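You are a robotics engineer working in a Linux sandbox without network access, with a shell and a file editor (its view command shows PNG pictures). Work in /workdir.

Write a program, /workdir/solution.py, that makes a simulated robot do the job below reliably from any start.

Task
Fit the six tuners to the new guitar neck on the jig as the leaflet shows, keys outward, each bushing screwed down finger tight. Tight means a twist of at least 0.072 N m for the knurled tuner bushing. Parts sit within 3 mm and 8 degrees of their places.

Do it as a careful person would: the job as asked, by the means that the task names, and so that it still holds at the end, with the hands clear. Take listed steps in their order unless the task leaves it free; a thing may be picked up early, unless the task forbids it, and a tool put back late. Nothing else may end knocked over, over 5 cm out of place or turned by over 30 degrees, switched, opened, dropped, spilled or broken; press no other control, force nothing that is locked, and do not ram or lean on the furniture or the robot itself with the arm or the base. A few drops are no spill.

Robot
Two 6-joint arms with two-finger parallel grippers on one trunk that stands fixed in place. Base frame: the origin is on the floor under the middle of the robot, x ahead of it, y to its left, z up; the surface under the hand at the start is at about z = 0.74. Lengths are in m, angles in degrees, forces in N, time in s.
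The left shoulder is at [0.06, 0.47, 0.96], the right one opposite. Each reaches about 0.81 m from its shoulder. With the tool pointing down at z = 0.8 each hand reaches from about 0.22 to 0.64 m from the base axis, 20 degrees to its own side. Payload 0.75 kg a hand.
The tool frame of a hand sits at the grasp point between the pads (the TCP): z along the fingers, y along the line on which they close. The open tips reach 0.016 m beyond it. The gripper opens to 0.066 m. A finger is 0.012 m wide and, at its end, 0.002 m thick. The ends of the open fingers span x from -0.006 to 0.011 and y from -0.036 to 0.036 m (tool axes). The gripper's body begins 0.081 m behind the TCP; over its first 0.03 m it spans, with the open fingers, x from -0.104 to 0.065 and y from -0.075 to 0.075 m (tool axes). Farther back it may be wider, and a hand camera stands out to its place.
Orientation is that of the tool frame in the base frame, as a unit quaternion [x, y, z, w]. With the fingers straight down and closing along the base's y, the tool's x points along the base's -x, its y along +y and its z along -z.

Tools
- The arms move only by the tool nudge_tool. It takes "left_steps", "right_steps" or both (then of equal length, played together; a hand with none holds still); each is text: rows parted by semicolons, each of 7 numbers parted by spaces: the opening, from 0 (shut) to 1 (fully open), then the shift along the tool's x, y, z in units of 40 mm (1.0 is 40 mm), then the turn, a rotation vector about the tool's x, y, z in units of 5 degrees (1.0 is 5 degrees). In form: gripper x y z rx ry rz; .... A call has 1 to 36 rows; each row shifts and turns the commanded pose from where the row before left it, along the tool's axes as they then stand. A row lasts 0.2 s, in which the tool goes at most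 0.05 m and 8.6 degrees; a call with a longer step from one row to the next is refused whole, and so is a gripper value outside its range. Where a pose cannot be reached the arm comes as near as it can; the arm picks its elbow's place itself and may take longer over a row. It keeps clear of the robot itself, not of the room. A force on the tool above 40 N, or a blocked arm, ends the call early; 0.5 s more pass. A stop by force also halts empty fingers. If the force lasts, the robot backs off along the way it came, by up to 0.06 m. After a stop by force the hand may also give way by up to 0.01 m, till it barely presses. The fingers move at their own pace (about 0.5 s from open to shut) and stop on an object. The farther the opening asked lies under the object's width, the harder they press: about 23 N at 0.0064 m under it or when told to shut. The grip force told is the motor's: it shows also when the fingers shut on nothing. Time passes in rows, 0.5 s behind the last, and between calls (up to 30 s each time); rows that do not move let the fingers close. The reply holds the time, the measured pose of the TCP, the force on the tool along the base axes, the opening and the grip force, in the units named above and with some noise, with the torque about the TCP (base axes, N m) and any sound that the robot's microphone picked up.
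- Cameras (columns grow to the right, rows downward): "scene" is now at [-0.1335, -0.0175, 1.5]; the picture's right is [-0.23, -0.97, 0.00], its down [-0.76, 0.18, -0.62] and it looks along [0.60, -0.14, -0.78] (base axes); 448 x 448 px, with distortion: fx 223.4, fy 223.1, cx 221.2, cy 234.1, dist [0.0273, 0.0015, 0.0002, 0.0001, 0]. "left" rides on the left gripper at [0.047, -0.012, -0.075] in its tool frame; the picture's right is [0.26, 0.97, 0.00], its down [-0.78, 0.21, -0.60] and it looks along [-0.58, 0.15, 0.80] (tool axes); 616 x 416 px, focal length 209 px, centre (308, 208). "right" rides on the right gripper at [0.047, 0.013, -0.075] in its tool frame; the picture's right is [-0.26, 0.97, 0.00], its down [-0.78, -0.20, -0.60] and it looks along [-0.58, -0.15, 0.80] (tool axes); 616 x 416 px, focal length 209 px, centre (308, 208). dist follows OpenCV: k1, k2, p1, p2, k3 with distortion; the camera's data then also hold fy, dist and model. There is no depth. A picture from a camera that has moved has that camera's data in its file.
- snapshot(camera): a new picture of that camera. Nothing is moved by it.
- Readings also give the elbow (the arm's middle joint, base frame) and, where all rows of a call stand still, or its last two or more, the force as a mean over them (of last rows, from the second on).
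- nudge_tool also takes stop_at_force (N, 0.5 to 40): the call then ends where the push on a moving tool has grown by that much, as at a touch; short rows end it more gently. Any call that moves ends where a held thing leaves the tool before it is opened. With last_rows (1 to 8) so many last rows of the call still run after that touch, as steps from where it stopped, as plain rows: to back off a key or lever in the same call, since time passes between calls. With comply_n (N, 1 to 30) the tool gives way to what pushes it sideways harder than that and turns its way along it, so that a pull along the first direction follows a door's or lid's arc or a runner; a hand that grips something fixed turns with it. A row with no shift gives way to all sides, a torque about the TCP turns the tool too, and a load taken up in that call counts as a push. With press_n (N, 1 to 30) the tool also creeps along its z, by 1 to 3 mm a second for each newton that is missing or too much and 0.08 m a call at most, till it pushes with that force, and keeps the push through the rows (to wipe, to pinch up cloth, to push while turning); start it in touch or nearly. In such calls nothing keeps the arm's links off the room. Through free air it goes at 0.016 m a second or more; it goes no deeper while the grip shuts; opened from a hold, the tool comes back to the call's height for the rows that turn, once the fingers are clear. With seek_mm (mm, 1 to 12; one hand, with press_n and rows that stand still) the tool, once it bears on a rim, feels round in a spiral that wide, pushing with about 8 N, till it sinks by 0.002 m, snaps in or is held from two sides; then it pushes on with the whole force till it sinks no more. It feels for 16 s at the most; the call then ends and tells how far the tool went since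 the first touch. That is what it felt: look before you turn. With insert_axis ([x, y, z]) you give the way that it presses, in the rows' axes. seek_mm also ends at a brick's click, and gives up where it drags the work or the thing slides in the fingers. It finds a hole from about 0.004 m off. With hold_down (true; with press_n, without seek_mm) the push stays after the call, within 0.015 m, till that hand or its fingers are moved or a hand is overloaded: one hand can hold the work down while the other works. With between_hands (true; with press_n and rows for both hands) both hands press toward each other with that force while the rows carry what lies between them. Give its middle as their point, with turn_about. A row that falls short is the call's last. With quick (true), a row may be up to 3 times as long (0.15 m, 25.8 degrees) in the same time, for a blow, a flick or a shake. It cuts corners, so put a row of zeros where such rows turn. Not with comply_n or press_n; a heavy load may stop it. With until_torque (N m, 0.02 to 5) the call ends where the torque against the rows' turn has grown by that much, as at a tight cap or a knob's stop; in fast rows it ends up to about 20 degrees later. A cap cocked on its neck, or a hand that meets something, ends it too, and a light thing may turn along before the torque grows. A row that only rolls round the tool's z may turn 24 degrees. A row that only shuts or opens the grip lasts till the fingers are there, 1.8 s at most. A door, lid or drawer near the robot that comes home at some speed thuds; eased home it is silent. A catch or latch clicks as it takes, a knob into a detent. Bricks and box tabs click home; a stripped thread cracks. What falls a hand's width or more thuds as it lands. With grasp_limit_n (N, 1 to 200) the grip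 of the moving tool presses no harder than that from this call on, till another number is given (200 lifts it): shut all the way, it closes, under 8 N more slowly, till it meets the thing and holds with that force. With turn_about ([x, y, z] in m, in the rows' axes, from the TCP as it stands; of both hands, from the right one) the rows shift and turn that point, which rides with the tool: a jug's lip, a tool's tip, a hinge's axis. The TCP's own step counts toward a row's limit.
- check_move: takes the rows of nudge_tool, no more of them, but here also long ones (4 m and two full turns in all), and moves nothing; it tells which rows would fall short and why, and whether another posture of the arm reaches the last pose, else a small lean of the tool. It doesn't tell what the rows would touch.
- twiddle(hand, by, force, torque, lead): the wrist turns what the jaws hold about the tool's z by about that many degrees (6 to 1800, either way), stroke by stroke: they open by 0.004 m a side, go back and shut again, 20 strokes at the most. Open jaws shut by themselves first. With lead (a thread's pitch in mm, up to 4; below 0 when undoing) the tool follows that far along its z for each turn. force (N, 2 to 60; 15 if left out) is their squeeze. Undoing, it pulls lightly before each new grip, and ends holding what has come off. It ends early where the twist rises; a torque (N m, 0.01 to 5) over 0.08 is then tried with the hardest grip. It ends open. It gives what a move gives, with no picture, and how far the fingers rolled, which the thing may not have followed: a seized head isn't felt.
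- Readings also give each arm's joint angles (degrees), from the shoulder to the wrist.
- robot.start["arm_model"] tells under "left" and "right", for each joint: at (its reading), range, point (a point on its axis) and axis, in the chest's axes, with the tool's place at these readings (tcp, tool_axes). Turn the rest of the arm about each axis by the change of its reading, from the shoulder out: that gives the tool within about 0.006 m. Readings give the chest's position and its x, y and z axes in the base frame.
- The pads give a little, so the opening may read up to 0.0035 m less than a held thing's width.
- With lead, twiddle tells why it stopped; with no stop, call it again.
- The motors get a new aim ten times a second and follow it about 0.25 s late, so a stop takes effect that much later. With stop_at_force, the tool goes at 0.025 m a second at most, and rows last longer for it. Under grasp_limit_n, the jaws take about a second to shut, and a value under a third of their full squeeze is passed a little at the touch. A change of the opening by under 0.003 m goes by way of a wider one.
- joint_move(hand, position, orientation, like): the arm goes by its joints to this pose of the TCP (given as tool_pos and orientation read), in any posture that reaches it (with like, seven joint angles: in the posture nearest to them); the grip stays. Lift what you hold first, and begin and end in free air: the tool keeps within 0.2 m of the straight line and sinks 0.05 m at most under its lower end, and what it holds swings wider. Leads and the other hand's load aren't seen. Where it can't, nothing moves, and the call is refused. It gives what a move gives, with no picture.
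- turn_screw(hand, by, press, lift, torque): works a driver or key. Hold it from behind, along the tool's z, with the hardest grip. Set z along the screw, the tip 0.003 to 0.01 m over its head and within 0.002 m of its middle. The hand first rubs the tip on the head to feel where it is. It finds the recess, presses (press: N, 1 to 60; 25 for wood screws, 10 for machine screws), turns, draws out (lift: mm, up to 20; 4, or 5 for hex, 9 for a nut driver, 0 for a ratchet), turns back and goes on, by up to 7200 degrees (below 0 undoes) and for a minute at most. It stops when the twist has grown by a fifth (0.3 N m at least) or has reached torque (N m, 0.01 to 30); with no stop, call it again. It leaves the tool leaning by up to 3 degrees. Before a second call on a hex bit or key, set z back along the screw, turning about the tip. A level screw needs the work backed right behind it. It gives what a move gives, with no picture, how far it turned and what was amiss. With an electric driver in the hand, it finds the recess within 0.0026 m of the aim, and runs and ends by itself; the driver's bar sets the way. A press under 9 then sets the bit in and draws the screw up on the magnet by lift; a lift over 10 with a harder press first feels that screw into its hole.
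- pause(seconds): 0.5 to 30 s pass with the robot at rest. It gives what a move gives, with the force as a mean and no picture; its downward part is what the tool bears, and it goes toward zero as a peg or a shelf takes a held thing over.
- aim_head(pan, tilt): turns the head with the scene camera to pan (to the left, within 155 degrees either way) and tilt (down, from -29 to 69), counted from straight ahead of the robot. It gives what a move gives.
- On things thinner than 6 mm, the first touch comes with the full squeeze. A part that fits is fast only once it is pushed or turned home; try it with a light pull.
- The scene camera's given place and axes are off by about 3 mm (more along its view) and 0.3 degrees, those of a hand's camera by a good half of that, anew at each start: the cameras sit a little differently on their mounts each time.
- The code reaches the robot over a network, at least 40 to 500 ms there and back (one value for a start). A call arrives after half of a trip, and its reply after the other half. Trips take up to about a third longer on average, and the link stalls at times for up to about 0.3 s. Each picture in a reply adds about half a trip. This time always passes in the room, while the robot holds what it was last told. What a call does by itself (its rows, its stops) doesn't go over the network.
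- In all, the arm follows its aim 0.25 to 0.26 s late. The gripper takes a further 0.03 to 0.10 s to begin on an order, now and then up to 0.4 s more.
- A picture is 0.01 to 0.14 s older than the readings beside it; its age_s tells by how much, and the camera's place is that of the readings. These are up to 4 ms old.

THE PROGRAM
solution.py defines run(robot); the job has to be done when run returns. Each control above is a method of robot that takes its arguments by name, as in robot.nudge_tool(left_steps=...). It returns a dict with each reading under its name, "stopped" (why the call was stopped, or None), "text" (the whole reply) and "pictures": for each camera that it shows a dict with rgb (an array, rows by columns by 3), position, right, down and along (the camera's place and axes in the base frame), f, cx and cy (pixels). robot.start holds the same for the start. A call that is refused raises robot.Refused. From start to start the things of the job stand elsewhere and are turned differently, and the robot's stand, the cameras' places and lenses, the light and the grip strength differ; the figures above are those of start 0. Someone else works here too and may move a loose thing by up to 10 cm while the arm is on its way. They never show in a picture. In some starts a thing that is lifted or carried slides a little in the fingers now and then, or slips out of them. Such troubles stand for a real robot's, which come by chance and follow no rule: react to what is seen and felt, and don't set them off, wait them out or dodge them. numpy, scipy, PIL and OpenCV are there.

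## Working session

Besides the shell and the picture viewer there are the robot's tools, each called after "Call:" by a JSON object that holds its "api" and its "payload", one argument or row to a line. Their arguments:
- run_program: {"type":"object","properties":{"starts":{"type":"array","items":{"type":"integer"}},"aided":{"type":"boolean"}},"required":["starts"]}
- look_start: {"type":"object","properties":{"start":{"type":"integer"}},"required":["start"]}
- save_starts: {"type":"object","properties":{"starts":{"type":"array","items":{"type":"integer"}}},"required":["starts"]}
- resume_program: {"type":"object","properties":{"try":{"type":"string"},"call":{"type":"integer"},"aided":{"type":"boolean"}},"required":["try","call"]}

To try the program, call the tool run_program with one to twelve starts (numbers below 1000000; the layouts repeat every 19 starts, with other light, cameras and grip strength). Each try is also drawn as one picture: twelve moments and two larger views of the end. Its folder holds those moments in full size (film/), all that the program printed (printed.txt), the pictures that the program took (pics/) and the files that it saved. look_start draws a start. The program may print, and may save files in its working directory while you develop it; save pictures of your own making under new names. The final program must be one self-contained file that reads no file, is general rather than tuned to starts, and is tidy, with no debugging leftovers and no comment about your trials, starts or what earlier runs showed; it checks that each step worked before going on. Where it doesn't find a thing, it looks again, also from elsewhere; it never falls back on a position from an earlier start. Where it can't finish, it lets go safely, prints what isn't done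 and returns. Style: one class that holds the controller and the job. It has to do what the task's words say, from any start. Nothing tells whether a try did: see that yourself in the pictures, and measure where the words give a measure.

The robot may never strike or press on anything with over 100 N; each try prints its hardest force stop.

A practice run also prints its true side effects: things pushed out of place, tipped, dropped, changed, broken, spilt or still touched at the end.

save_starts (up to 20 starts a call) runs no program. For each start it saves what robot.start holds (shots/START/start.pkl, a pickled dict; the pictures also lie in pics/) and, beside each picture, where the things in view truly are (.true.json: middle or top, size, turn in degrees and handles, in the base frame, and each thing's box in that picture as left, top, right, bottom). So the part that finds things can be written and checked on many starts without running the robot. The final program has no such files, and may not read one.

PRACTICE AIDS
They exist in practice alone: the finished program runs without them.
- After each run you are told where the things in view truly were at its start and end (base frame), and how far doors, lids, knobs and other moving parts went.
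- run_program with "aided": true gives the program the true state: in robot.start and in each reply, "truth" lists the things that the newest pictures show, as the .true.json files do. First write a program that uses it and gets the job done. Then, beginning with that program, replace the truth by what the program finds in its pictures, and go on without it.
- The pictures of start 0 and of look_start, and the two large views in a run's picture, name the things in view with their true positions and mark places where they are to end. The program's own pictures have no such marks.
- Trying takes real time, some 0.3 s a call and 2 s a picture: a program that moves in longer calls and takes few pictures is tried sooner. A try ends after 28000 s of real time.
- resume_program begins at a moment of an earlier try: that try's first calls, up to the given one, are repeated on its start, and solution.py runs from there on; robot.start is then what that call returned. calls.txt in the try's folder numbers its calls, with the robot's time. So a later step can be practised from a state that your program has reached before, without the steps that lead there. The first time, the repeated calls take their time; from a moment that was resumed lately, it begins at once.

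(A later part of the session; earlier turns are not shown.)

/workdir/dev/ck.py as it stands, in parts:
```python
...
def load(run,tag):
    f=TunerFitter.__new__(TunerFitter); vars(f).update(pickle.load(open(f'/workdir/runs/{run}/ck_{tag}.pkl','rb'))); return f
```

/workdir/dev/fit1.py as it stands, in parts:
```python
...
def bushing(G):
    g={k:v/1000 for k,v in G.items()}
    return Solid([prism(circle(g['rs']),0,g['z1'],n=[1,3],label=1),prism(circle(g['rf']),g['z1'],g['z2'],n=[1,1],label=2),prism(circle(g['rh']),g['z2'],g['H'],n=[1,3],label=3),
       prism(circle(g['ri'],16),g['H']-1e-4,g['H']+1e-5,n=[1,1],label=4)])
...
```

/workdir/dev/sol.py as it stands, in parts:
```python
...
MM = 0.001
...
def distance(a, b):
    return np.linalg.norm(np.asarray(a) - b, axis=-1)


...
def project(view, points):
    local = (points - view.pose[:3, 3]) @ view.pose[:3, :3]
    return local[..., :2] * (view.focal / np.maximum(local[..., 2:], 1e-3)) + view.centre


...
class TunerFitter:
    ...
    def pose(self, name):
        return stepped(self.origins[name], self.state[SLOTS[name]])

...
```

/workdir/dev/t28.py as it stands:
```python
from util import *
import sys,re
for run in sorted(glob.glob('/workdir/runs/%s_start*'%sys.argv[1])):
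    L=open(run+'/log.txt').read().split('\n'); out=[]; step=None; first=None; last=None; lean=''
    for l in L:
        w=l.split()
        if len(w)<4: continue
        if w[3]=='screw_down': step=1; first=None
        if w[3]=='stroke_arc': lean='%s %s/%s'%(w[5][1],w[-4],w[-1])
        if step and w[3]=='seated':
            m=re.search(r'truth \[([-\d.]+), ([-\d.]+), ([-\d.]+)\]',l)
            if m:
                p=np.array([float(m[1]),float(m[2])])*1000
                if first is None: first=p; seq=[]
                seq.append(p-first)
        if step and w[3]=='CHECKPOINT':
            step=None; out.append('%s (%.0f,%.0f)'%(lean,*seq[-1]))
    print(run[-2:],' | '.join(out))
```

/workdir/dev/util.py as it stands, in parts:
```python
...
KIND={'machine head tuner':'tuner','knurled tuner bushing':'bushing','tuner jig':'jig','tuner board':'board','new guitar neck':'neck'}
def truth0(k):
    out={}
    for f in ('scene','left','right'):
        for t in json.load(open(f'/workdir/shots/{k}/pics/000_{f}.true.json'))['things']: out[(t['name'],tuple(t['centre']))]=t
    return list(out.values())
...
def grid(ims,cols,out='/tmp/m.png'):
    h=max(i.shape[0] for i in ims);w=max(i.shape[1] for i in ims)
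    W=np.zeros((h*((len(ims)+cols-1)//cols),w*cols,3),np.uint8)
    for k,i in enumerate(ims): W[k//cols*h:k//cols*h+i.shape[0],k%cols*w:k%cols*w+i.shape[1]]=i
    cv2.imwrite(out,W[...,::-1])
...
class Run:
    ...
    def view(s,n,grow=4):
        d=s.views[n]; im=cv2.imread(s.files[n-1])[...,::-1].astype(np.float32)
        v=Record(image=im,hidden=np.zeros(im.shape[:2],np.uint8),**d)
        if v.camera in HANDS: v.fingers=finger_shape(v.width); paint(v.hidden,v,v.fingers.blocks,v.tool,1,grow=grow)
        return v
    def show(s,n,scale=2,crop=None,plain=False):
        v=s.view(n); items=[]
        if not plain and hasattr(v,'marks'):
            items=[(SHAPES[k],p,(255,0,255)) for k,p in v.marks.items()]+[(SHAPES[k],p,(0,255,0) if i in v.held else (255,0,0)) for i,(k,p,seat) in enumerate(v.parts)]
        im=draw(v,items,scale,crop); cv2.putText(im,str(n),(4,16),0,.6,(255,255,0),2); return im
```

```bash
cd /workdir/dev; cat util.py; cat ck.py; cat > t36.py <<'E'
from util import *
import sys
run='/workdir/runs/027_start69'
V={v['number']:v for v in pickle.load(open(run+'/views.pkl','rb'))['views']}
for n in (36,37,59,60):
    v=V[n]; print(n,v['call'],v['camera'],[(t['name'][:8],t['centre'],t['tilt'],t['foot_top_z']) for t in v['truth'] if KIND.get(t['name']) in('tuner','bushing') and distance(np.array(t['centre'][:2]),np.array([.33,.21]))<.05])
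E
python t36.py
```

```text
from sol import *
import sol,pickle,json,time
np.set_printoptions(precision=3,suppress=True,linewidth=200)
KIND={'machine head tuner':'tuner','knurled tuner bushing':'bushing','tuner jig':'jig','tuner board':'board','new guitar neck':'neck'}
def truth0(k):
    out={}
    for f in ('scene','left','right'):
        for t in json.load(open(f'/workdir/shots/{k}/pics/000_{f}.true.json'))['things']: out[(t['name'],tuple(t['centre']))]=t
    return list(out.values())
def tpose(t):
    k=KIND[t['name']]; R=about(2,(t['yaw']+90)*DEG); c=np.array(t['centre'],float)
    if k in('jig','board'):
        if R[1,1]<0: R=R@about(2,np.pi)
        return frame(R,[c[0],c[1],TABLE])
    if k=='neck':
        if R[1,1]<0: R=R@about(2,np.pi)
        return frame(R,c+R@[0,.2703,0]+[0,0,t['foot_top_z'][0]-c[2]])
    if k=='tuner': return frame(R,c-R@[.0135,0,0]+[0,0,t['foot_top_z'][0]-c[2]])
    return frame(R,[c[0],c[1],t['foot_top_z'][0]])
def fmt(s): return '(%s mm | %s deg)'%(' '.join('%.1f'%(x/MM) for x in s[:3]),' '.join('%.2f'%(x/DEG) for x in s[3:]))
def draw(view,items,scale=2,crop=None):
    im=cv2.resize(view.image.clip(0,255).astype(np.uint8),None,fx=scale,fy=scale,interpolation=cv2.INTER_CUBIC)
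    for body,pose,col in items:
        e=outline(body,carry(inverse(pose),view.pose[:3,3])); px=project(view,carry(pose,e.points)); ok=shows(view,px) if col!=(0,255,255) else shows(view,px,0*view.hidden)
        for u in (px[ok]+.5)*scale-.5: cv2.circle(im,(int(u[0]*8),int(u[1]*8)),6,col,-1,shift=3)
    if crop is not None:
        c,h=crop; x,y=((np.array(c)+.5)*scale).astype(int); h=int(h*scale)
        im=cv2.copyMakeBorder(im,2*h,2*h,2*h,2*h,cv2.BORDER_CONSTANT); x=np.clip(x,-h,im.shape[1]-3*h); y=np.clip(y,-h,im.shape[0]-3*h); im=im[y+h:y+3*h,x+h:x+3*h]
    return im
def grid(ims,cols,out='/tmp/m.png'):
    h=max(i.shape[0] for i in ims);w=max(i.shape[1] for i in ims)
    W=np.zeros((h*((len(ims)+cols-1)//cols),w*cols,3),np.uint8)
    for k,i in enumerate(ims): W[k//cols*h:k//cols*h+i.shape[0],k%cols*w:k%cols*w+i.shape[1]]=i
    cv2.imwrite(out,W[...,::-1])
class Fake:
    def __init__(s,start): s.start=start; s.now=start
    def snapshot(s,camera): return s.now
import glob
class Run:
    def __init__(s,run):
        s.D=pickle.load(open(f'/workdir/runs/{run}/views.pkl','rb')); s.views={v['number']:v for v in s.D['views']}; s.replies=s.D['replies']
        s.files=sorted((f for f in glob.glob(f'/workdir/runs/{run}/pics/*.png') if not f.split('/')[-1].startswith('000')),key=lambda f:int(f.split('/')[-1].split('_')[0]))
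        s.files=s.files[len(s.files)-len(s.views):] if len(s.files)>len(s.views) else s.files
    def view(s,n,grow=4):
        d=s.views[n]; im=cv2.imread(s.files[n-1])[...,::-1].astype(np.float32)
        v=Record(image=im,hidden=np.zeros(im.shape[:2],np.uint8),**d)
        if v.camera in HANDS: v.fingers=finger_shape(v.width); paint(v.hidden,v,v.fingers.blocks,v.tool,1,grow=grow)
        return v
    def show(s,n,scale=2,crop=None,plain=False):
        v=s.view(n); items=[]
        if not plain and hasattr(v,'marks'):
            items=[(SHAPES[k],p,(255,0,255)) for k,p in v.marks.items()]+[(SHAPES[k],p,(0,255,0) if i in v.held else (255,0,0)) for i,(k,p,seat) in enumerate(v.parts)]
        im=draw(v,items,scale,crop); cv2.putText(im,str(n),(4,16),0,.6,(255,255,0),2); return im
from util import *
def load(run,tag):
    f=TunerFitter.__new__(TunerFitter); vars(f).update(pickle.load(open(f'/workdir/runs/{run}/ck_{tag}.pkl','rb'))); return f
36 80 left [('machine ', [0.34, 0.196, 0.772], 0, [0.752, 0.792])]
37 82 left [('machine ', [0.34, 0.196, 0.772], 0, [0.752, 0.792])]
59 128 left [('machine ', [0.34, 0.196, 0.772], 0, [0.752, 0.792])]
60 131 left [('machine ', [0.34, 0.196, 0.772], 0, [0.752, 0.792])]
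```

```bash
cd /workdir/dev; cat > t36.py <<'E'
from util import *
import sys
r=Run('027_start69')
ims=[]
for n in (32,33,36,37,52,53,30,31):
    v=r.view(n); p=np.array([.335,.205,.75]) if n not in(30,31) else np.array([.335,.39,.75])
    ims.append(r.show(n,3,(project(v,p[None])[0],70),plain=True))
grid(ims,4)
print([(t['name'][:8],t['centre'],t['tilt']) for t in truth0(12) if KIND.get(t['name']) in('tuner','bushing')])
al={}
for v in r.views.values():
    for t in v['truth'] or []:
        if KIND.get(t['name']) in('tuner','bushing') and v['call']<600: al.setdefault((t['name'][:8],tuple(t['centre']),t['tilt']),[]).append(v['number'])
for k,v in al.items(): print(k,len(v),v[:5])
from ck import load
f=load('027_start69','391'); print([(p.kind,(p.pose[:3,3]/MM).round()) for p in f.parts])
f=load('027_start69','646'); print([(p.kind,(p.pose[:3,3]/MM).round()) for p in f.parts])
E
python t36.py
```

```text
[('machine ', [0.461, 0.264, 0.772], 0), ('machine ', [0.325, 0.404, 0.76], 0), ('machine ', [0.476, 0.341, 0.772], 0), ('machine ', [0.641, 0.331, 0.76], 0), ('machine ', [0.34, 0.196, 0.772], 0), ('machine ', [0.545, 0.294, 0.772], 0), ('knurled ', [0.513, 0.224, 0.76], 0), ('knurled ', [0.606, 0.378, 0.748], 0), ('knurled ', [0.462, -0.011, 0.748], 0), ('knurled ', [0.348, 0.383, 0.747], 180), ('knurled ', [0.405, 0.392, 0.748], 0), ('knurled ', [0.296, -0.016, 0.748], 0)]
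('machine ', (0.461, 0.264, 0.772), 0) 285 [1, 2, 3, 4, 5]
('machine ', (0.325, 0.404, 0.76), 0) 285 [1, 2, 3, 4, 5]
('machine ', (0.476, 0.341, 0.772), 0) 285 [1, 2, 3, 4, 5]
('machine ', (0.641, 0.331, 0.76), 0) 285 [1, 2, 3, 4, 5]
('machine ', (0.34, 0.196, 0.772), 0) 285 [1, 2, 3, 4, 5]
('machine ', (0.545, 0.294, 0.772), 0) 285 [1, 2, 3, 4, 5]
('knurled ', (0.513, 0.224, 0.76), 0) 198 [1, 2, 3, 4, 5]
('knurled ', (0.606, 0.378, 0.748), 0) 155 [1, 2, 3, 4, 5]
('knurled ', (0.462, -0.011, 0.748), 0) 107 [1, 2, 3, 4, 5]
('knurled ', (0.348, 0.383, 0.747), 180) 94 [1, 2, 3, 4, 5]
('knurled ', (0.405, 0.392, 0.748), 0) 100 [1, 2, 3, 4, 5]
('knurled ', (0.296, -0.016, 0.748), 0) 101 [1, 16, 33, 34, 35]
[('tuner', array([558., 304., 752.])), ('bushing', array([513., 228., 753.])), ('bushing', array([463.,  -6., 740.])), ('tuner', array([464., 340., 751.])), ('bushing', array([606., 382., 740.])), ('tuner', array([474., 269., 752.])), ('tuner', array([630., 342., 741.])), ('bushing', array([405., 395., 740.])), ('bushing', array([348., 387., 756.])), ('tuner', array([316., 398., 738.])), ('bushing', array([355., 192., 760.])), ('bushing', array([297., -12., 739.]))]
[('tuner', array([558., 304., 752.])), ('bushing', array([513., 228., 753.])), ('bushing', array([463.,  -6., 740.])), ('tuner', array([464., 340., 751.])), ('bushing', array([606., 382., 740.])), ('tuner', array([474., 269., 752.])), ('tuner', array([569.,  44., 761.])), ('bushing', array([405., 395., 740.])), ('bushing', array([348., 387., 756.])), ('tuner', array([316., 398., 738.])), ('bushing', array([355., 192., 760.])), ('bushing', array([297., -12., 739.])), ('tuner', array([724., 438., 754.]))]
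```

View /tmp/m.png

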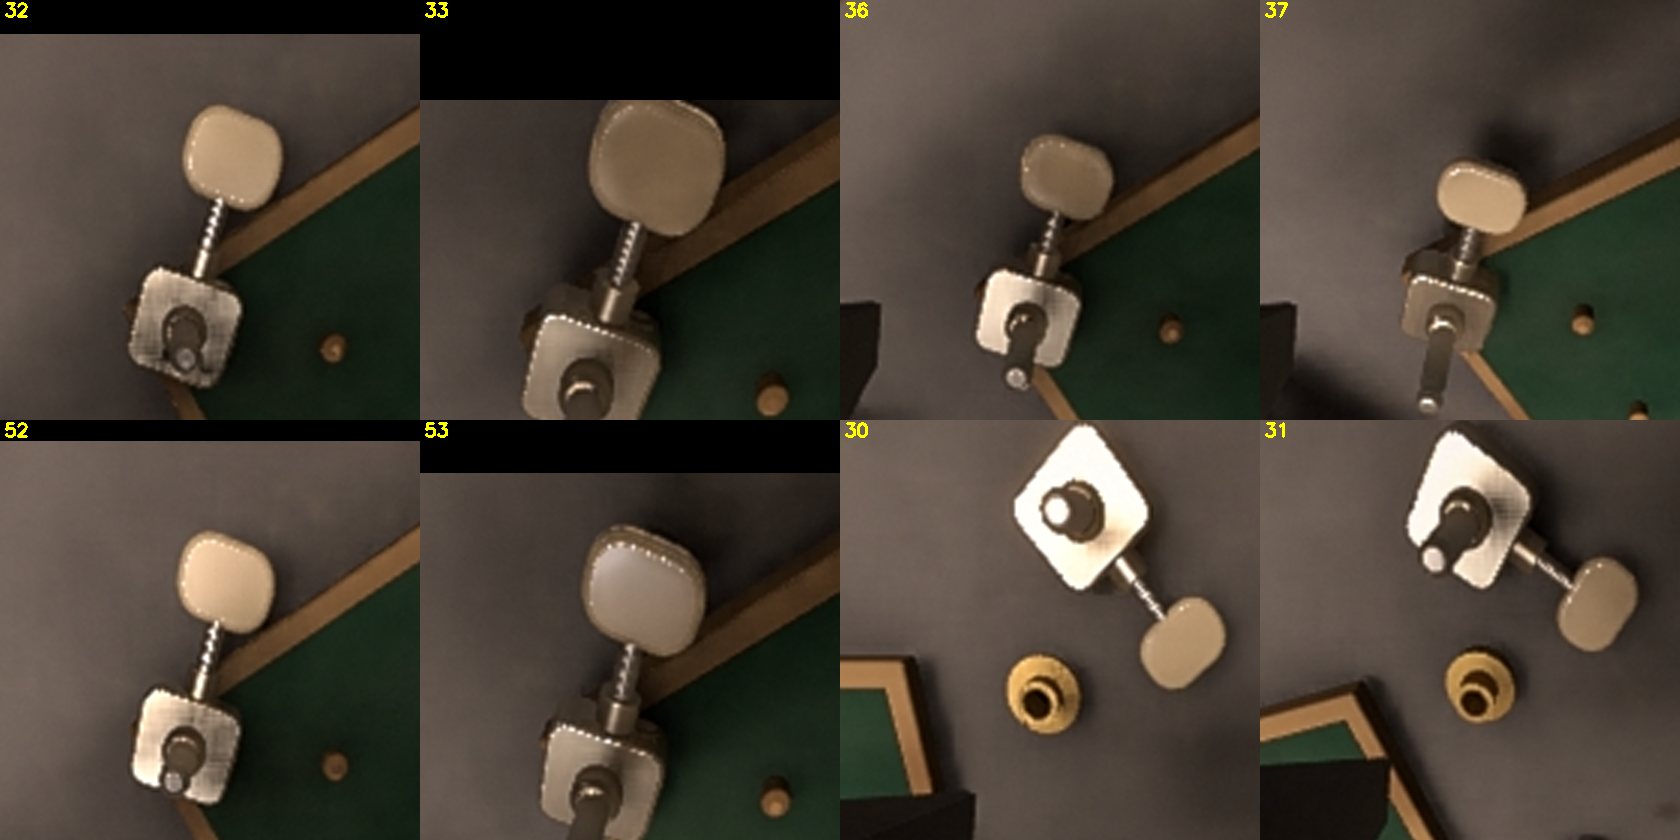

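```bash
cd /workdir; cat > tools/cal2.py <<'E'
import sys,re,glob
import numpy as np
for run in sorted(glob.glob('/workdir/runs/%s_*'%sys.argv[1])):
    print('\n==',run[-7:],end=''); last=None; p0=None
    for l in open(run+'/log.txt'):
        m=re.search(r'CAL (\w+) lean (\d+) span (\S+) step (\S+) sq (\d+) lim (\S+) -> (\w+) turned (\S+) net (\S+) tw (\S+) f (\d+) w (\S+) tz (\S+) lag (\S+) at \[(\S+), (\S+)\]',l)
        if not m: continue
        tag,lean,span,step,sq,lim,hit,turned,net,tw,f,w,tz,lag,x,y=m.groups(); p=np.array([float(x),float(y)])*1000
        if p0 is None or np.linalg.norm(p-p0)>30: p0=p
        if tag=='down': continue
        key=(tag,lean,sq,step)
        if key!=last: print('\n %s L%s sq%s f%s:'%(tag,lean,sq,f),end=''); last=key
        print(' %s(%.0f,%.0f;%s)'%(net,*(p-p0),w),end='')
E
python tools/cal2.py 027; cd dev; python t28.py 025
```

```text
== tart108
 r63_42 L37 sq24 f21: 11(0,0;14.3) 13(0,0;14.3) 14(0,0;14.2) 16(0,0;14.1)
 r63_42 L37 sq30 f33: 24(0,0;13.6) 24(-1,0;13.9)
 r63_42 L37 sq200 f33: 25(-1,0;13.2) 25(0,0;14.0) 26(0,0;13.6) 25(0,0;13.8)
 r63_42 L22 sq24 f20: 8(0,0;13.9) 11(0,0;14.1) 12(0,0;13.7) 13(-1,0;14.3)
 r63_42 L22 sq30 f33: 22(-1,0;14.0) 22(-1,0;13.7)
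 r63_42 L22 sq200 f33: 23(-1,0;13.7) 23(-1,0;13.8) 24(-1,0;13.8) 24(-1,0;13.9)
== tart111
 r42_42 L48 sq24 f20: 14(-2,0;13.9) 14(-2,0;13.7) 14(-2,0;13.9) 15(-2,0;13.8)
 r42_42 L48 sq30 f33: 22(-2,0;14.0) 23(-2,0;14.0)
 r42_42 L48 sq200 f33: 23(-2,0;14.2) 23(-1,0;14.1) 24(-2,0;13.9) 28(-2,0;14.0)
 r63_35 L37 sq24 f20: 10(1,1;14.1) 11(0,1;14.0) 13(0,1;14.2) 14(0,1;14.1) 16(1,1;14.4) 19(1,1;14.1)
 r63_35 L37 sq30 f33: 28(1,1;13.6) 29(0,1;13.8) 29(0,1;13.9)
 r63_35 L37 sq200 f34: 45(1,1;14.1) 45(1,1;13.6) 46(1,1;13.8) 46(1,1;14.1) 46(1,1;13.8) 46(1,1;13.9)
== tart113
 r63_35 L37 sq24 f20: 12(-1,1;14.2) 13(-1,1;14.3) 19(-1,1;14.3) 21(-1,1;14.0) 21(-1,1;14.1) 22(-1,1;14.2)
 r63_35 L37 sq30 f33: 25(-1,1;13.6) 25(-1,1;13.9) 26(-1,1;14.1)
 r63_35 L37 sq200 f33: 32(-1,1;13.9) 31(-1,1;13.5) 31(-1,1;13.7) 32(-1,1;13.9) 32(-1,0;14.0) 32(-1,0;13.9)
 r63_35 L37 sq24 f20: 15(0,0;14.2) 25(0,0;14.2) 26(0,0;14.1) 27(0,0;14.2) 27(0,0;14.3) 29(0,0;14.0)
 r63_35 L37 sq30 f33: 31(0,0;13.9) 31(0,0;14.1) 31(0,0;13.9)
 r63_35 L37 sq200 f32: 31(0,0;13.7) 32(0,0;14.1) 32(0,0;13.7) 32(0,0;13.5) 32(0,0;14.3) 39(-1,0;14.0)
== start64
== start69
 r63_35 L37 sq24 f24: 9(0,0;14.1) 13(0,0;13.9) 21(0,0;14.0) 21(0,0;14.0) 22(0,0;14.3) 23(0,0;14.2)
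 r63_35 L37 sq30 f24: 23(0,0;13.8) 23(0,0;14.1) 23(0,0;14.0)
 r63_35 L37 sq200 f24: 24(0,0;14.0) 24(0,0;14.3) 24(0,-1;13.9) 24(-1,0;13.9) 24(-1,0;14.3) 25(-1,0;14.2)
 r63_35 L37 sq24 f24: 8(-2,0;13.9) 10(-2,-1;13.9) 14(-2,-1;14.2) 23(-2,0;14.1) 23(-2,-1;13.9) 23(-2,-1;14.0)
 r63_35 L37 sq30 f24: 27(-2,0;14.3) 27(-1,0;14.3) 27(-1,0;14.1)
 r63_35 L37 sq200 f24: 28(0,0;14.2) 28(-1,0;14.0) 29(0,0;14.0) 29(0,0;14.1) 29(0,0;14.2) 29(1,0;13.7)
== start70
 r63_42 L43 sq24 f20: 10(0,0;14.4) 11(0,0;14.1) 11(0,0;14.2) 12(0,0;13.7)
 r63_42 L43 sq30 f20: 19(0,0;14.5) 20(0,0;14.2)
 r63_42 L43 sq200 f20: 20(0,0;14.2) 21(0,0;14.0) 21(0,0;14.3) 22(1,0;13.9)
 r63_42 L22 sq24 f20: 8(0,0;13.4) 12(-1,0;14.2) 12(-1,0;14.1) 13(-1,0;14.0)
 r63_42 L22 sq30 f20: 12(-1,0;13.8) 13(-1,0;14.1)
 r63_42 L22 sq200 f20: 13(-1,0;13.8) 16(-1,0;14.4) 16(-1,0;14.0) 16(-1,0;14.0)
== start80
 r35_35 L48 sq24 f18: 12(1,0;14.1) 15(0,0;14.0) 15(0,0;14.2) 16(1,0;14.2) 16(1,0;14.3) 17(0,0;14.4)
 r35_35 L48 sq30 f33: 19(0,0;14.1) 18(0,0;14.0) 19(-1,0;14.1)
 r35_35 L48 sq200 f33: 26(-1,0;13.6) 25(-1,0;13.9) 25(-2,0;0.0) 25(-2,0;14.0) 26(-2,0;13.7) 26(-2,0;13.9)
 r63_42 L37 sq24 f21: 7(-2,0;14.0) 11(-2,0;14.1) 17(-2,0;14.1) 17(-2,0;14.3)
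 r63_42 L37 sq30 f33: 31(-1,0;14.1) 31(-2,0;13.9)
 r63_42 L37 sq200 f33: 31(-2,0;13.9) 32(-3,0;13.6) 37(-3,0;14.1) 37(-6,-1;12.4)
== start82
 r42_42 L48 sq24 f20: 6(-2,0;14.2) 16(-3,0;14.3) 16(-3,0;14.1) 17(-3,0;14.3)
 r42_42 L48 sq30 f33: 20(-3,0;13.8) 28(-3,0;14.1)
 r42_42 L48 sq200 f33: 29(-3,0;14.2) 30(-3,0;14.0) 31(-3,0;13.9) 31(-3,0;13.8)
 r63_42 L37 sq24 f19: 9(0,1;13.9) 14(0,1;14.2) 19(0,1;14.0) 19(0,1;14.1)
 r63_42 L37 sq30 f33: 23(0,1;14.2) 24(-1,1;13.7)
 r63_42 L37 sq200 f33: 24(-1,1;13.8) 24(-1,1;13.5) 25(-1,1;13.9) 25(-1,1;13.8)
== start83
 r63_35 L22 sq24 f19: 5(0,0;13.8) 8(0,0;14.0) 9(0,0;14.2) 12(0,0;14.1) 12(0,0;14.1) 12(0,0;14.1)
 r63_35 L22 sq30 f33: 19(0,0;13.8) 19(0,0;13.8) 20(-1,0;14.0)
 r63_35 L22 sq200 f33: 32(-2,0;14.0) 32(-2,0;14.1) 32(-2,0;13.4) 32(-1,0;13.9) 32(-2,0;13.9) 32(-2,0;13.6)
 r63_35 L0 sq24 f18: 4(-1,0;14.0) 9(-1,0;14.1) 10(-1,0;14.2) 14(-2,0;14.0) 14(-2,0;14.2) 15(-2,0;14.1)
 r63_35 L0 sq30 f33: 19(-2,0;14.1) 19(-2,0;13.7) 19(-2,0;13.8)
 r63_35 L0 sq200 f33: 20(-3,0;14.0) 20(-3,0;14.0) 20(-3,0;13.9) 21(-3,0;13.9) 21(-3,0;13.7) 21(-3,0;14.2)
== start91
 r63_35 L37 sq24 f20: 8(1,0;13.8) 11(0,0;14.1) 13(0,0;14.2) 23(0,0;14.2) 23(0,0;14.0) 22(0,0;14.5)
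 r63_35 L37 sq30 f33: 39(0,0;13.9) 40(0,0;14.0) 42(0,0;14.1)
 r63_35 L37 sq200 f33: 42(0,0;14.2) 42(0,0;13.9) 43(0,0;14.1) 43(0,0;14.0) 43(-1,0;13.9) 44(0,1;14.0)
 r63_35 L22 sq24 f21: 12(0,-1;13.9) 15(0,-1;14.3) 18(0,0;14.2) 19(0,0;14.2) 20(0,-1;14.3) 21(0,0;14.4)
 r63_35 L22 sq30 f32: 23(0,0;13.7) 23(0,0;14.0) 24(0,0;13.7)
 r63_35 L22 sq200 f33: 24(-1,-1;13.9) 33(0,0;13.5) 34(0,0;13.8) 41(0,0;14.0) 40(-1,0;13.7) 40(-1,0;13.7)
== start93
 r63_35 L43 sq24 f23: 4(0,0;14.1) 10(-1,0;13.8) 12(-1,0;14.4) 15(0,0;13.9) 15(-1,0;13.8) 15(-1,0;13.9)
 r63_35 L43 sq30 f23: 15(-1,0;13.9) 26(-1,0;14.2) 26(-1,0;13.7)
 r63_35 L43 sq200 f24: 26(-1,0;14.2) 26(-1,0;14.1) 27(-1,0;13.8) 27(-1,0;13.9) 27(-2,0;0.0) 29(-2,0;13.7)
 r63_35 L30 sq24 f24: 14(1,0;14.1) 15(0,0;14.0) 15(0,0;14.1) 15(0,0;13.8) 23(0,0;14.0) 23(0,0;14.0)
 r63_35 L30 sq30 f23: 24(0,0;14.1) 24(0,0;14.3) 24(0,0;14.2)
 r63_35 L30 sq200 f23: 25(0,0;13.9) 25(0,0;14.1) 25(0,0;14.2) 25(0,0;13.9) 25(-1,0;13.8) 25(-1,0;13.8)
== start99
 r28_28 L48 sq24 f19: 2(0,0;14.3) 12(0,0;14.1) 13(0,0;14.0) 16(0,0;14.2)
 r28_28 L48 sq30 f33: 21(0,0;14.1) 23(-1,0;13.9)
 r28_28 L48 sq200 f33: 23(-1,0;13.9) 23(-1,0;13.7) 24(-2,0;13.9) 30(-2,0;13.8)
 r63_35 L37 sq24 f22: 6(0,0;13.7) 10(-1,0;14.2) 14(-1,0;14.1) 21(-1,0;14.1) 21(-1,0;14.0) 21(-1,0;14.3)
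 r63_35 L37 sq30 f33: 23(-1,0;14.1) 23(0,0;13.8) 23(0,0;13.8)
 r63_35 L37 sq200 f33: 24(0,0;14.0) 24(0,0;13.5) 24(0,0;14.0) 25(0,0;14.1) 24(0,0;13.7) 24(0,0;14.0)00 r 49/37 (0,0) | r 63/37 (1,0) | r 91/37 (1,0) | r 77/37 (0,0) | r 91/30 (0,0) | r 112/22 (1,0)
03 r 49/37 (0,0) | r 63/37 (2,0) | r 91/37 (1,0) | r 77/37 (1,0) | r 91/30 (1,0) | r 112/22 (1,0)
04 l 77/37 (0,-1) | l 77/43 (0,0) | l 49/43 (0,-1) | l 91/30 (-1,2) | l 91/37 (0,1) | l 77/37 (0,0)
05 r 77/37 (0,0) | r 91/30 (0,0) | r 112/30 (0,-1) | r 91/30 (0,0) | r 112/22 (0,1) | r 140/12 (0,1)
06 l 77/37 (0,0) | l 77/43 (-2,0) | r 49/43 (1,0) | l 91/22 (0,0) | l 77/30 (0,0) | r 77/37 (-2,0)
08 r 49/37 (0,0) | r 63/37 (0,0) | r 91/37 (0,0) | r 77/37 (-1,0) | r 91/30 (0,0) | r 112/22 (0,0)
10 r 49/37 (-1,0) | r 63/37 (0,0) | r 91/37 (0,0) | r 77/37 (1,0) | r 91/30 (-1,0) | r 112/22 (-3,0)
11 l 42/48 (-1,0) | r 42/48 (-1,0) | r 56/43 (1,0) | l 63/43 (-2,0) | r 63/43 (-1,0) | r 77/37 (0,-1)
13 l 91/30 (0,0) | l 77/37 (0,0) | l 63/37 (0,0) | l 112/22 (0,0) | l 91/22 (0,0) | l 91/37 (0,0)
96 r 56/43 (-1,0) | r 77/37 (0,1) | r 91/30 (0,1) | r 77/37 (0,1) | r 91/30 (1,0) | r 112/22 (1,0)
97 r 49/37 (0,0) | r 77/37 (2,0) | r 91/30 (0,0) | r 77/37 (1,0) | r 91/30 (1,0) | r 112/22 (0,0)
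99 l 49/48 (-1,0) | r 42/48 (-2,0) | r 63/48 (1,0) | l 77/43 (-2,0) | r 56/43 (-1,0) | r 63/37 (0,1)
```

```bash
cd /workdir; cat src/e_move.py; grep -n "THREAD\|SPARE\|def central" -A1 src/b_shapes.py src/c_vision.py src/a_base.py
```

```text
    # ------------------------------------------------------------ moving

    def order(self, control, **arguments):
        try:
            self.reply = getattr(self.robot, control)(**arguments)
        except self.robot.Refused as refusal:
            raise Mishap(f"the robot refused a move: {refusal}") from refusal
        return self.reply

    def play(self, hand, commands, opening=None, **options):
        """Moves the fingers, then the arm through commanded postures; tells whether it came to their end."""
        arm = self.arms[hand]
        if opening is not None and opening != arm.opening:
            arm.opening, commands = opening, [arm.aim, *commands]
        poses = np.array([forward(hand, joints)[0] for joints in [arm.aim, *commands]])
        rows = [" ".join(f"{value:.6f}" for value in (arm.opening / FULL_OPENING, *step[:3, 3] / ROW_SHIFT,
                                                      *turn_vector(step[:3, :3]) / ROW_TURN))
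                for step in inverse(poses[:-1]) @ poses[1:]]
        for first in range(0, len(rows), MOST_ROWS):
            reply = self.order("nudge_tool", **{hand + "_steps": ";".join(rows[first:first + MOST_ROWS])}, **options)
            if reply["stopped"] or "short" in reply["text"]:
                self.lose_aim(hand)
                return False
        arm.aim = commands[-1]
        return True

    def lose_aim(self, hand):
        """Guesses the command after a call that has changed it in its own way."""
        arm, joints = self.arms[hand], self.joints(hand)
        arm.aim, arm.sure = joints - slack(hand, joints)[0] - arm.bias, False

    def command(self, hand, joints):
        """Commands a posture by a joint move, which is more exact than rows and makes the command known."""
        if not np.isfinite(joints).all():
            raise Mishap("a pose is out of reach")
        pose = forward(hand, joints)[0]
        self.order("joint_move", hand=hand, position=pose[:3, 3].tolist(),
                   orientation=quaternion(pose[:3, :3]).tolist(),
                   like=np.insert(joints * JOINT_SIGNS[hand] / DEG, 2, 0).tolist())
        self.arms[hand].aim, self.arms[hand].sure = joints, True
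        if self.reply["stopped"]:
            self.lose_aim(hand)

    def jump(self, hand, joints):
        self.command(hand, joints - slack(hand, joints)[0] - self.arms[hand].bias)

    def follow(self, hand, postures, **options):
        """Moves through postures, commanding beyond each by what sag and friction take away."""
        if not np.isfinite(postures).all():
            raise Mishap("a pose is out of reach")
        arm, last, commands = self.arms[hand], self.joints(hand), []
        sag, friction = slack(hand, last)
        lead = (arm.aim - last + sag + arm.bias) / friction
        for joints in postures:
            lead = np.clip(lead + (joints - last) / (0.05 * DEG), -1, 1)
            sag, friction = slack(hand, joints)
            commands += in_rows(hand, (commands or [arm.aim])[-1], joints - sag - arm.bias + lead * friction)
            last = joints
        return self.play(hand, commands, **options)

    def line(self, hand, start, goal, pace):
        """The postures along a straight line between two tool poses, a pace apart."""
        step = step_to(start, goal)
        count = int(max(np.linalg.norm(step[:3]) / pace, np.linalg.norm(step[3:]) / (6 * DEG))) + 1
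        return [self.readings_for(hand, stepped(start, step * (k + 1) / count)) for k in range(count)]

    def glide(self, hand, goal, pace=20 * MM, **options):
        return self.follow(hand, self.line(hand, self.tool(hand), goal, pace), **options)

    def rise(self, hand, height):
        tool = self.tool(hand)
        return self.glide(hand, shifted(tool, height * upward(tool)))

    def grip(self, hand, opening, **options):
        """Moves the fingers alone and waits for them."""
        return self.play(hand, [self.arms[hand].aim], min(opening, FULL_OPENING), **options)

    def arrive(self, hand, goal, via=None, **options):
        """Comes down on a pose with every joint running against its friction, and learns from the miss."""
        arm, joints = self.arms[hand], self.readings_for(hand, goal)
        way = self.readings_for(hand, shifted(goal, 7 * MM * upward(goal))) - joints
        sag, friction = slack(hand, joints)
        way, lead = np.copysign(np.maximum(abs(way), 0.2 * DEG), way), np.copysign(friction, way)
        if via is None:
            self.jump(hand, joints + way + np.copysign(friction, joints + way - self.joints(hand)))
        else:
            self.follow(hand, via + [joints + way], **options)
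        self.jump(hand, joints - lead)
        arm.arrivals += 1
        gain = max(0.9 / arm.arrivals, 0.4) * (arm.sure and not self.presses(hand))
        arm.bias += np.clip(gain * (self.joints(hand) - joints), -0.6 * DEG, 0.6 * DEG)
        arm.bias = np.clip(arm.bias, -1.5 * DEG, 1.5 * DEG)

    def presses(self, hand):
        return self.reply[hand + "_force"][2] > FIRM_TOUCH

    def settle(self, hand, goal, tolerance, points=np.zeros((1, 3))):
        """Arrives at a pose till points that ride with the tool are near their places, and tells how near."""
        for attempt in range(5):
            self.arrive(hand, goal)
            miss = distance((carry(self.tool(hand), points) - carry(goal, points)) * (1, 1, 0.4), 0).max()
            if miss < tolerance * (1 + attempt / 4) or self.presses(hand):
                break
        return miss

    def sink(self, hand, depth):
        """Lowers the command from where the tool is, so that it presses lightly on what it meets."""
        tool = self.tool(hand)
        lower = self.readings_for(hand, shifted(tool, -depth * upward(tool)))
        self.command(hand, self.arms[hand].aim + lower - self.joints(hand))

    def lowest(self, hand, tool):
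        """The height of the lowest point of a hand and of what it holds."""
        held, corners = self.arms[hand].held, [GRIPPERS[hand].corners, finger_shape(self.arms[hand].opening).corners]
        if held:
            corners.append(carry(held.grip, SHAPES[held.kind].corners))
        return carry(tool, np.vstack(corners))[:, 2].min()

    def aloft(self, hand, tool):
        """A tool pose raised, if need be, above everything on the table."""
        return shifted(tool, max(SAFE_HEIGHT - self.lowest(hand, tool), 0) * UP)

    def travel(self, hand, goal, opening=None):
        """Goes up, across and down to a tool pose; the other arm makes way first."""
        other = HANDS[hand == "left"]
        if not self.arms[other].parked and not self.arms[other].watching:
            self.park(other)
        self.arms[hand].parked, self.arms[hand].watching, self.arms[hand].arrivals = False, False, 0
        self.cross(hand, goal, opening)

    def cross(self, hand, goal, opening=None):
        held = self.arms[hand].held
        for _ in range(3):
            if not self.arms[hand].sure:
                self.glide(hand, self.aloft(hand, self.tool(hand)))
                self.jump(hand, self.joints(hand))
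            start = self.tool(hand)
            up, over = self.aloft(hand, start), self.aloft(hand, goal)
            postures = self.line(hand, start, up, 30 * MM)
            for joints in in_rows(hand, postures[-1], self.readings_for(hand, over), 0.85):
                tool = self.tool_at(hand, joints)[0]
                lift = max(SAFE_HEIGHT - self.lowest(hand, tool), 0) / distance(tool[:2, 3], SHOULDER[hand][:2])
                postures.append(joints - [0, lift, 0, 0, 0, 0])
            if self.follow(hand, postures + self.line(hand, over, goal, 20 * MM), opening=opening):
                return
            if held:
                self.check_hold(hand)
        raise Mishap("the way is blocked")

    def park(self, hand):
        self.cross(hand, frame(leaning(0, 0), SHOULDER[hand] + PARKING))
        self.arms[hand].parked, self.arms[hand].watching = True, False

    def holds(self, hand):
        return self.reply[hand + "_width"] > 0.4 * PINCH_WIDTH[self.arms[hand].held.kind]

    def check_hold(self, hand):
        if not self.holds(hand):
            raise Mishap(f"the {self.arms[hand].held.kind} has slipped out")
src/b_shapes.py:286:THREAD_LENGTH, THREAD_TURN, SPARE_TURN = 3 * MM, 1080 * DEG, 150 * DEG
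src/b_shapes.py-287-
--
src/a_base.py:151:def central(poses, steps):
src/a_base.py-152-    """So many steps from the middle of a row of poses."""
```

```bash
cd /workdir/dev; sed -n 148,156p ../src/a_base.py; cat t32.py; cat > t37.py <<'E'
import sys,re,glob,numpy as np
for run in sorted(glob.glob('/workdir/runs/%s_start*'%sys.argv[1])):
    out=[]; cur=None
    for l in open(run+'/log.txt'):
        if ' screw_down ' in l: cur=dict(nom=0,true=0,yaw=None,at=None,miss=0); out.append(cur)
        m=re.search(r'seated bushing.*yaw (\S+) tilt',l)
        if m and cur is not None and cur['yaw'] is None: cur['yaw']=float(m[1])
        m=re.search(r' stroke \w+ ->  deg (\S+) .* yaw (\S+) z',l)
        if m and m[2]!='None':
            d,y=float(m[1]),float(m[2]); t=(cur['yaw']-y+170)%360-170; cur['yaw']=y; cur['miss']+=d==0
            if cur['at'] is None and cur['true']+t>=1080: cur['at']=cur['nom']-cur['true']
            cur['nom']+=d; cur['true']+=t
    print(run[-3:],' | '.join('lag %s miss %d net %.0f'%(c['at'],c['miss'],c['true']-1080) for c in out))
E
python t37.py 025; python t37.py 024
```

```text
    return clear


def central(poses, steps):
    """So many steps from the middle of a row of poses."""
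    return poses[max(len(poses) - steps - 1, 0) // 2:][:steps + 1]


def lattice(*axes):
import sys,re,glob,pickle,numpy as np
from util import *
rows=[]
for run in sorted(sum((glob.glob('/workdir/runs/%s_*'%a) for a in sys.argv[1:]),[])):
    cur=None; V=pickle.load(open(run+'/views.pkl','rb'))['views']
    for l in open(run+'/log.txt'):
        if ' screw_down ' in l: cur=dict(run=run[-8:],y=[],tq=[],f=[],lean=None,deg=[],V=V,c0=int(l.split()[0])); rows.append(cur)
        elif 'CHECKPOINT' in l:
            if cur: cur['c1']=int(l.split()[0])
            cur=None
        elif cur is not None:
            m=re.search(r'(\d+) deg, lean (\d+)',l)
            if m: cur['lean']=int(m.group(2)); cur['arc']=int(m.group(1))
            m=re.search(r'seated.*truth (\[.*?\]) yaw (\S+) tilt',l)
            if m and not cur['y']: cur['y'].append(float(m.group(2))); cur['p']=np.array(eval(m.group(1)))
            m=re.search(r'stroke (\w+) -> +deg (\S+) tq (\S+) w \S+/(\d+).*yaw (\S+) z',l)
            if m and m.group(5)!='None': cur['y'].append(float(m.group(5))); cur['tq'].append(float(m.group(3))); cur['f'].append(float(m.group(4))); cur['hand']=m.group(1); cur['deg'].append(float(m.group(2)))
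def yaws(r,name,a,b,tol):
    out=[]
    for v in r['V']:
        if a<=v['call']<=b:
            for t in v['truth'] or []:
                if t['name']==name and np.hypot(*(np.array(t['centre'])-r['p'])[:2])<tol and t['centre'][2]<.7895: out.append(t['yaw'])
    return out
N=[]
for r in sorted(rows,key=lambda r:r['lean'] or 0):
    if len(r['y'])<5 or 'c1' not in r: continue
    d=(-np.diff(r['y'])+20)%360-20; tot=d.sum()
    ty=yaws(r,'machine head tuner',r['c0'],r['c0']+25,.022); te=yaws(r,'machine head tuner',r['c1']-1,r['c1']+30,.022); tf=yaws(r,'machine head tuner',r['c1']-1,9999,.022)
    bf=yaws(r,'knurled tuner bushing',r['c1']-1,9999,.012)
    if ty and te:
        net=tot-(ty[0]-te[0])-1080; fin=net+((r['y'][-1]-bf[-1]+180)%360-180)-(te[0]-tf[-1]); N.append((r['lean'],net,fin))
        if net<15 or fin<15: print(r['run'],r['hand'][0],r['lean'],'total',tot,'tuner',ty[0],te[0],'net',net,'final',fin,'f %.0f'%np.mean(r['f']),d[-7:].astype(int))
N=np.array(N)
for l in np.unique(N[:,0]): print(l,np.sort(N[N[:,0]==l,1]).astype(int))
100 lag -8.0 miss 2 net 22 | lag -12.0 miss 0 net 22 | lag 0.0 miss 0 net 26 | lag 6.0 miss 0 net 20 | lag 6.0 miss 0 net 24 | lag 0.0 miss 0 net 20
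103 lag 14.0 miss 0 net 30 | lag -6.0 miss 0 net 22 | lag 16.0 miss 0 net 23 | lag 4.0 miss 0 net 30 | lag 5.0 miss 0 net 27 | lag -4.0 miss 0 net 16
104 lag 7.0 miss 0 net 27 | lag -1.0 miss 0 net 17 | lag 7.0 miss 0 net 26 | lag 9.0 miss 0 net 17 | lag -7.0 miss 0 net 20 | lag -1.0 miss 0 net 19
105 lag 2.0 miss 0 net 27 | lag 0.0 miss 0 net 18 | lag 5.0 miss 0 net 27 | lag -3.0 miss 0 net 19 | lag 3.0 miss 0 net 21 | lag 2.0 miss 0 net 24
106 lag 3.0 miss 0 net 18 | lag 1.0 miss 0 net 26 | lag 36.0 miss 0 net 14 | lag 1.0 miss 0 net 21 | lag -1.0 miss 0 net 18 | lag 5.0 miss 0 net 28
108 lag 25.0 miss 0 net 21 | lag 8.0 miss 0 net 17 | lag -2.0 miss 0 net 18 | lag 1.0 miss 0 net 19 | lag 0.0 miss 0 net 17 | lag -4.0 miss 0 net 19
110 lag 25.0 miss 0 net 20 | lag 6.0 miss 0 net 30 | lag 0.0 miss 0 net 23 | lag 4.0 miss 0 net 21 | lag -5.0 miss 0 net 20 | lag 1.0 miss 0 net 29
111 lag 25.0 miss 0 net 20 | lag 27.0 miss 1 net 15 | lag 3.0 miss 0 net 14 | lag 7.0 miss 0 net 16 | lag 10.0 miss 0 net 15 | lag 3.0 miss 0 net 16
113 lag 17.0 miss 0 net 23 | lag 9.0 miss 0 net 30 | lag 9.0 miss 0 net 17 | lag 5.0 miss 0 net 16 | lag 1.0 miss 0 net 17 | lag 0.0 miss 0 net 18
t96 lag 16.0 miss 0 net 16 | lag 2.0 miss 0 net 22 | lag 11.0 miss 0 net 24 | lag 9.0 miss 0 net 29 | lag -1.0 miss 0 net 20 | lag -10.0 miss 0 net 18
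t97 lag 22.0 miss 0 net 28 | lag 0.0 miss 0 net 24 | lag -5.0 miss 0 net 23 | lag 2.0 miss 0 net 21 | lag -1.0 miss 0 net 28 | lag 3.0 miss 0 net 19
t99 lag 37.0 miss 0 net 12 | lag 27.0 miss 0 net 18 | lag 29.0 miss 0 net 12 | lag 16.0 miss 0 net 14 | lag 8.0 miss 1 net 17 | lag 5.0 miss 0 net 21
t76 lag 7.0 miss 0 net 30 | lag 8.0 miss 0 net 21 | lag 5.0 miss 0 net 28 | lag 8.0 miss 0 net 31 | lag -1.0 miss 0 net 18 | lag -3.0 miss 0 net 19
t79 lag 18.0 miss 0 net 24 | lag 5.0 miss 0 net 19 | lag 10.0 miss 0 net 27 | lag 6.0 miss 0 net 20 | lag 5.0 miss 0 net 25 | lag 2.0 miss 0 net 21
t80 lag 52.0 miss 0 net 9 | lag 26.0 miss 0 net 12 | lag 36.0 miss 0 net 9 | lag 6.0 miss 0 net 11 | lag 40.0 miss 4 net 12 | lag 8.0 miss 0 net 21
t82 lag -1.0 miss 1 net 16 | lag 49.0 miss 1 net 13 | lag 13.0 miss 0 net 16 | lag 5.0 miss 0 net 19 | lag 3.0 miss 0 net 13 | lag 2.0 miss 0 net 18
t83 lag 0.0 miss 0 net 15 | lag 2.0 miss 0 net 9 | lag 10.0 miss 0 net 15 | lag 0.0 miss 0 net 9 | lag 2.0 miss 0 net 24 | lag 4.0 miss 0 net 18
t85 lag 8.0 miss 0 net 19 | lag 1.0 miss 0 net 13 | lag -13.0 miss 0 net 17 | lag 9.0 miss 0 net 19 | lag 1.0 miss 0 net 28
t88 lag 25.0 miss 0 net 16 | lag 10.0 miss 0 net 16 | lag 65.0 miss 0 net 22 | lag 9.0 miss 0 net 18 | lag 1.0 miss 0 net 14 | lag -1.0 miss 0 net 17
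t89 lag 15.0 miss 0 net 26 | lag 7.0 miss 0 net 20 | lag -1.0 miss 0 net 21 | lag 6.0 miss 0 net 19 | lag 0.0 miss 0 net 16 | lag 2.0 miss 0 net 19
t90 lag 8.0 miss 0 net 11 | lag 44.0 miss 0 net 14 | lag 41.0 miss 1 net 16 | lag 5.0 miss 0 net 15 | lag 4.0 miss 0 net 16 | lag 9.0 miss 0 net 23
t91 lag 59.0 miss 0 net 10 | lag 11.0 miss 0 net 25 | lag 23.0 miss 0 net 23 | lag 3.0 miss 0 net 18 | lag -5.0 miss 0 net 19 | lag 3.0 miss 0 net 17
t92 lag 39.0 miss 1 net 11 | lag 28.0 miss 0 net 18 | lag 25.0 miss 0 net 17 | lag 14.0 miss 0 net 17 | lag 14.0 miss 1 net 19
t93 lag 2.0 miss 0 net 24 | lag -6.0 miss 0 net 21 | lag 2.0 miss 0 net 13 | lag 2.0 miss 0 net 16 | lag -3.0 miss 0 net 25 | lag -4.0 miss 0 net 15
```

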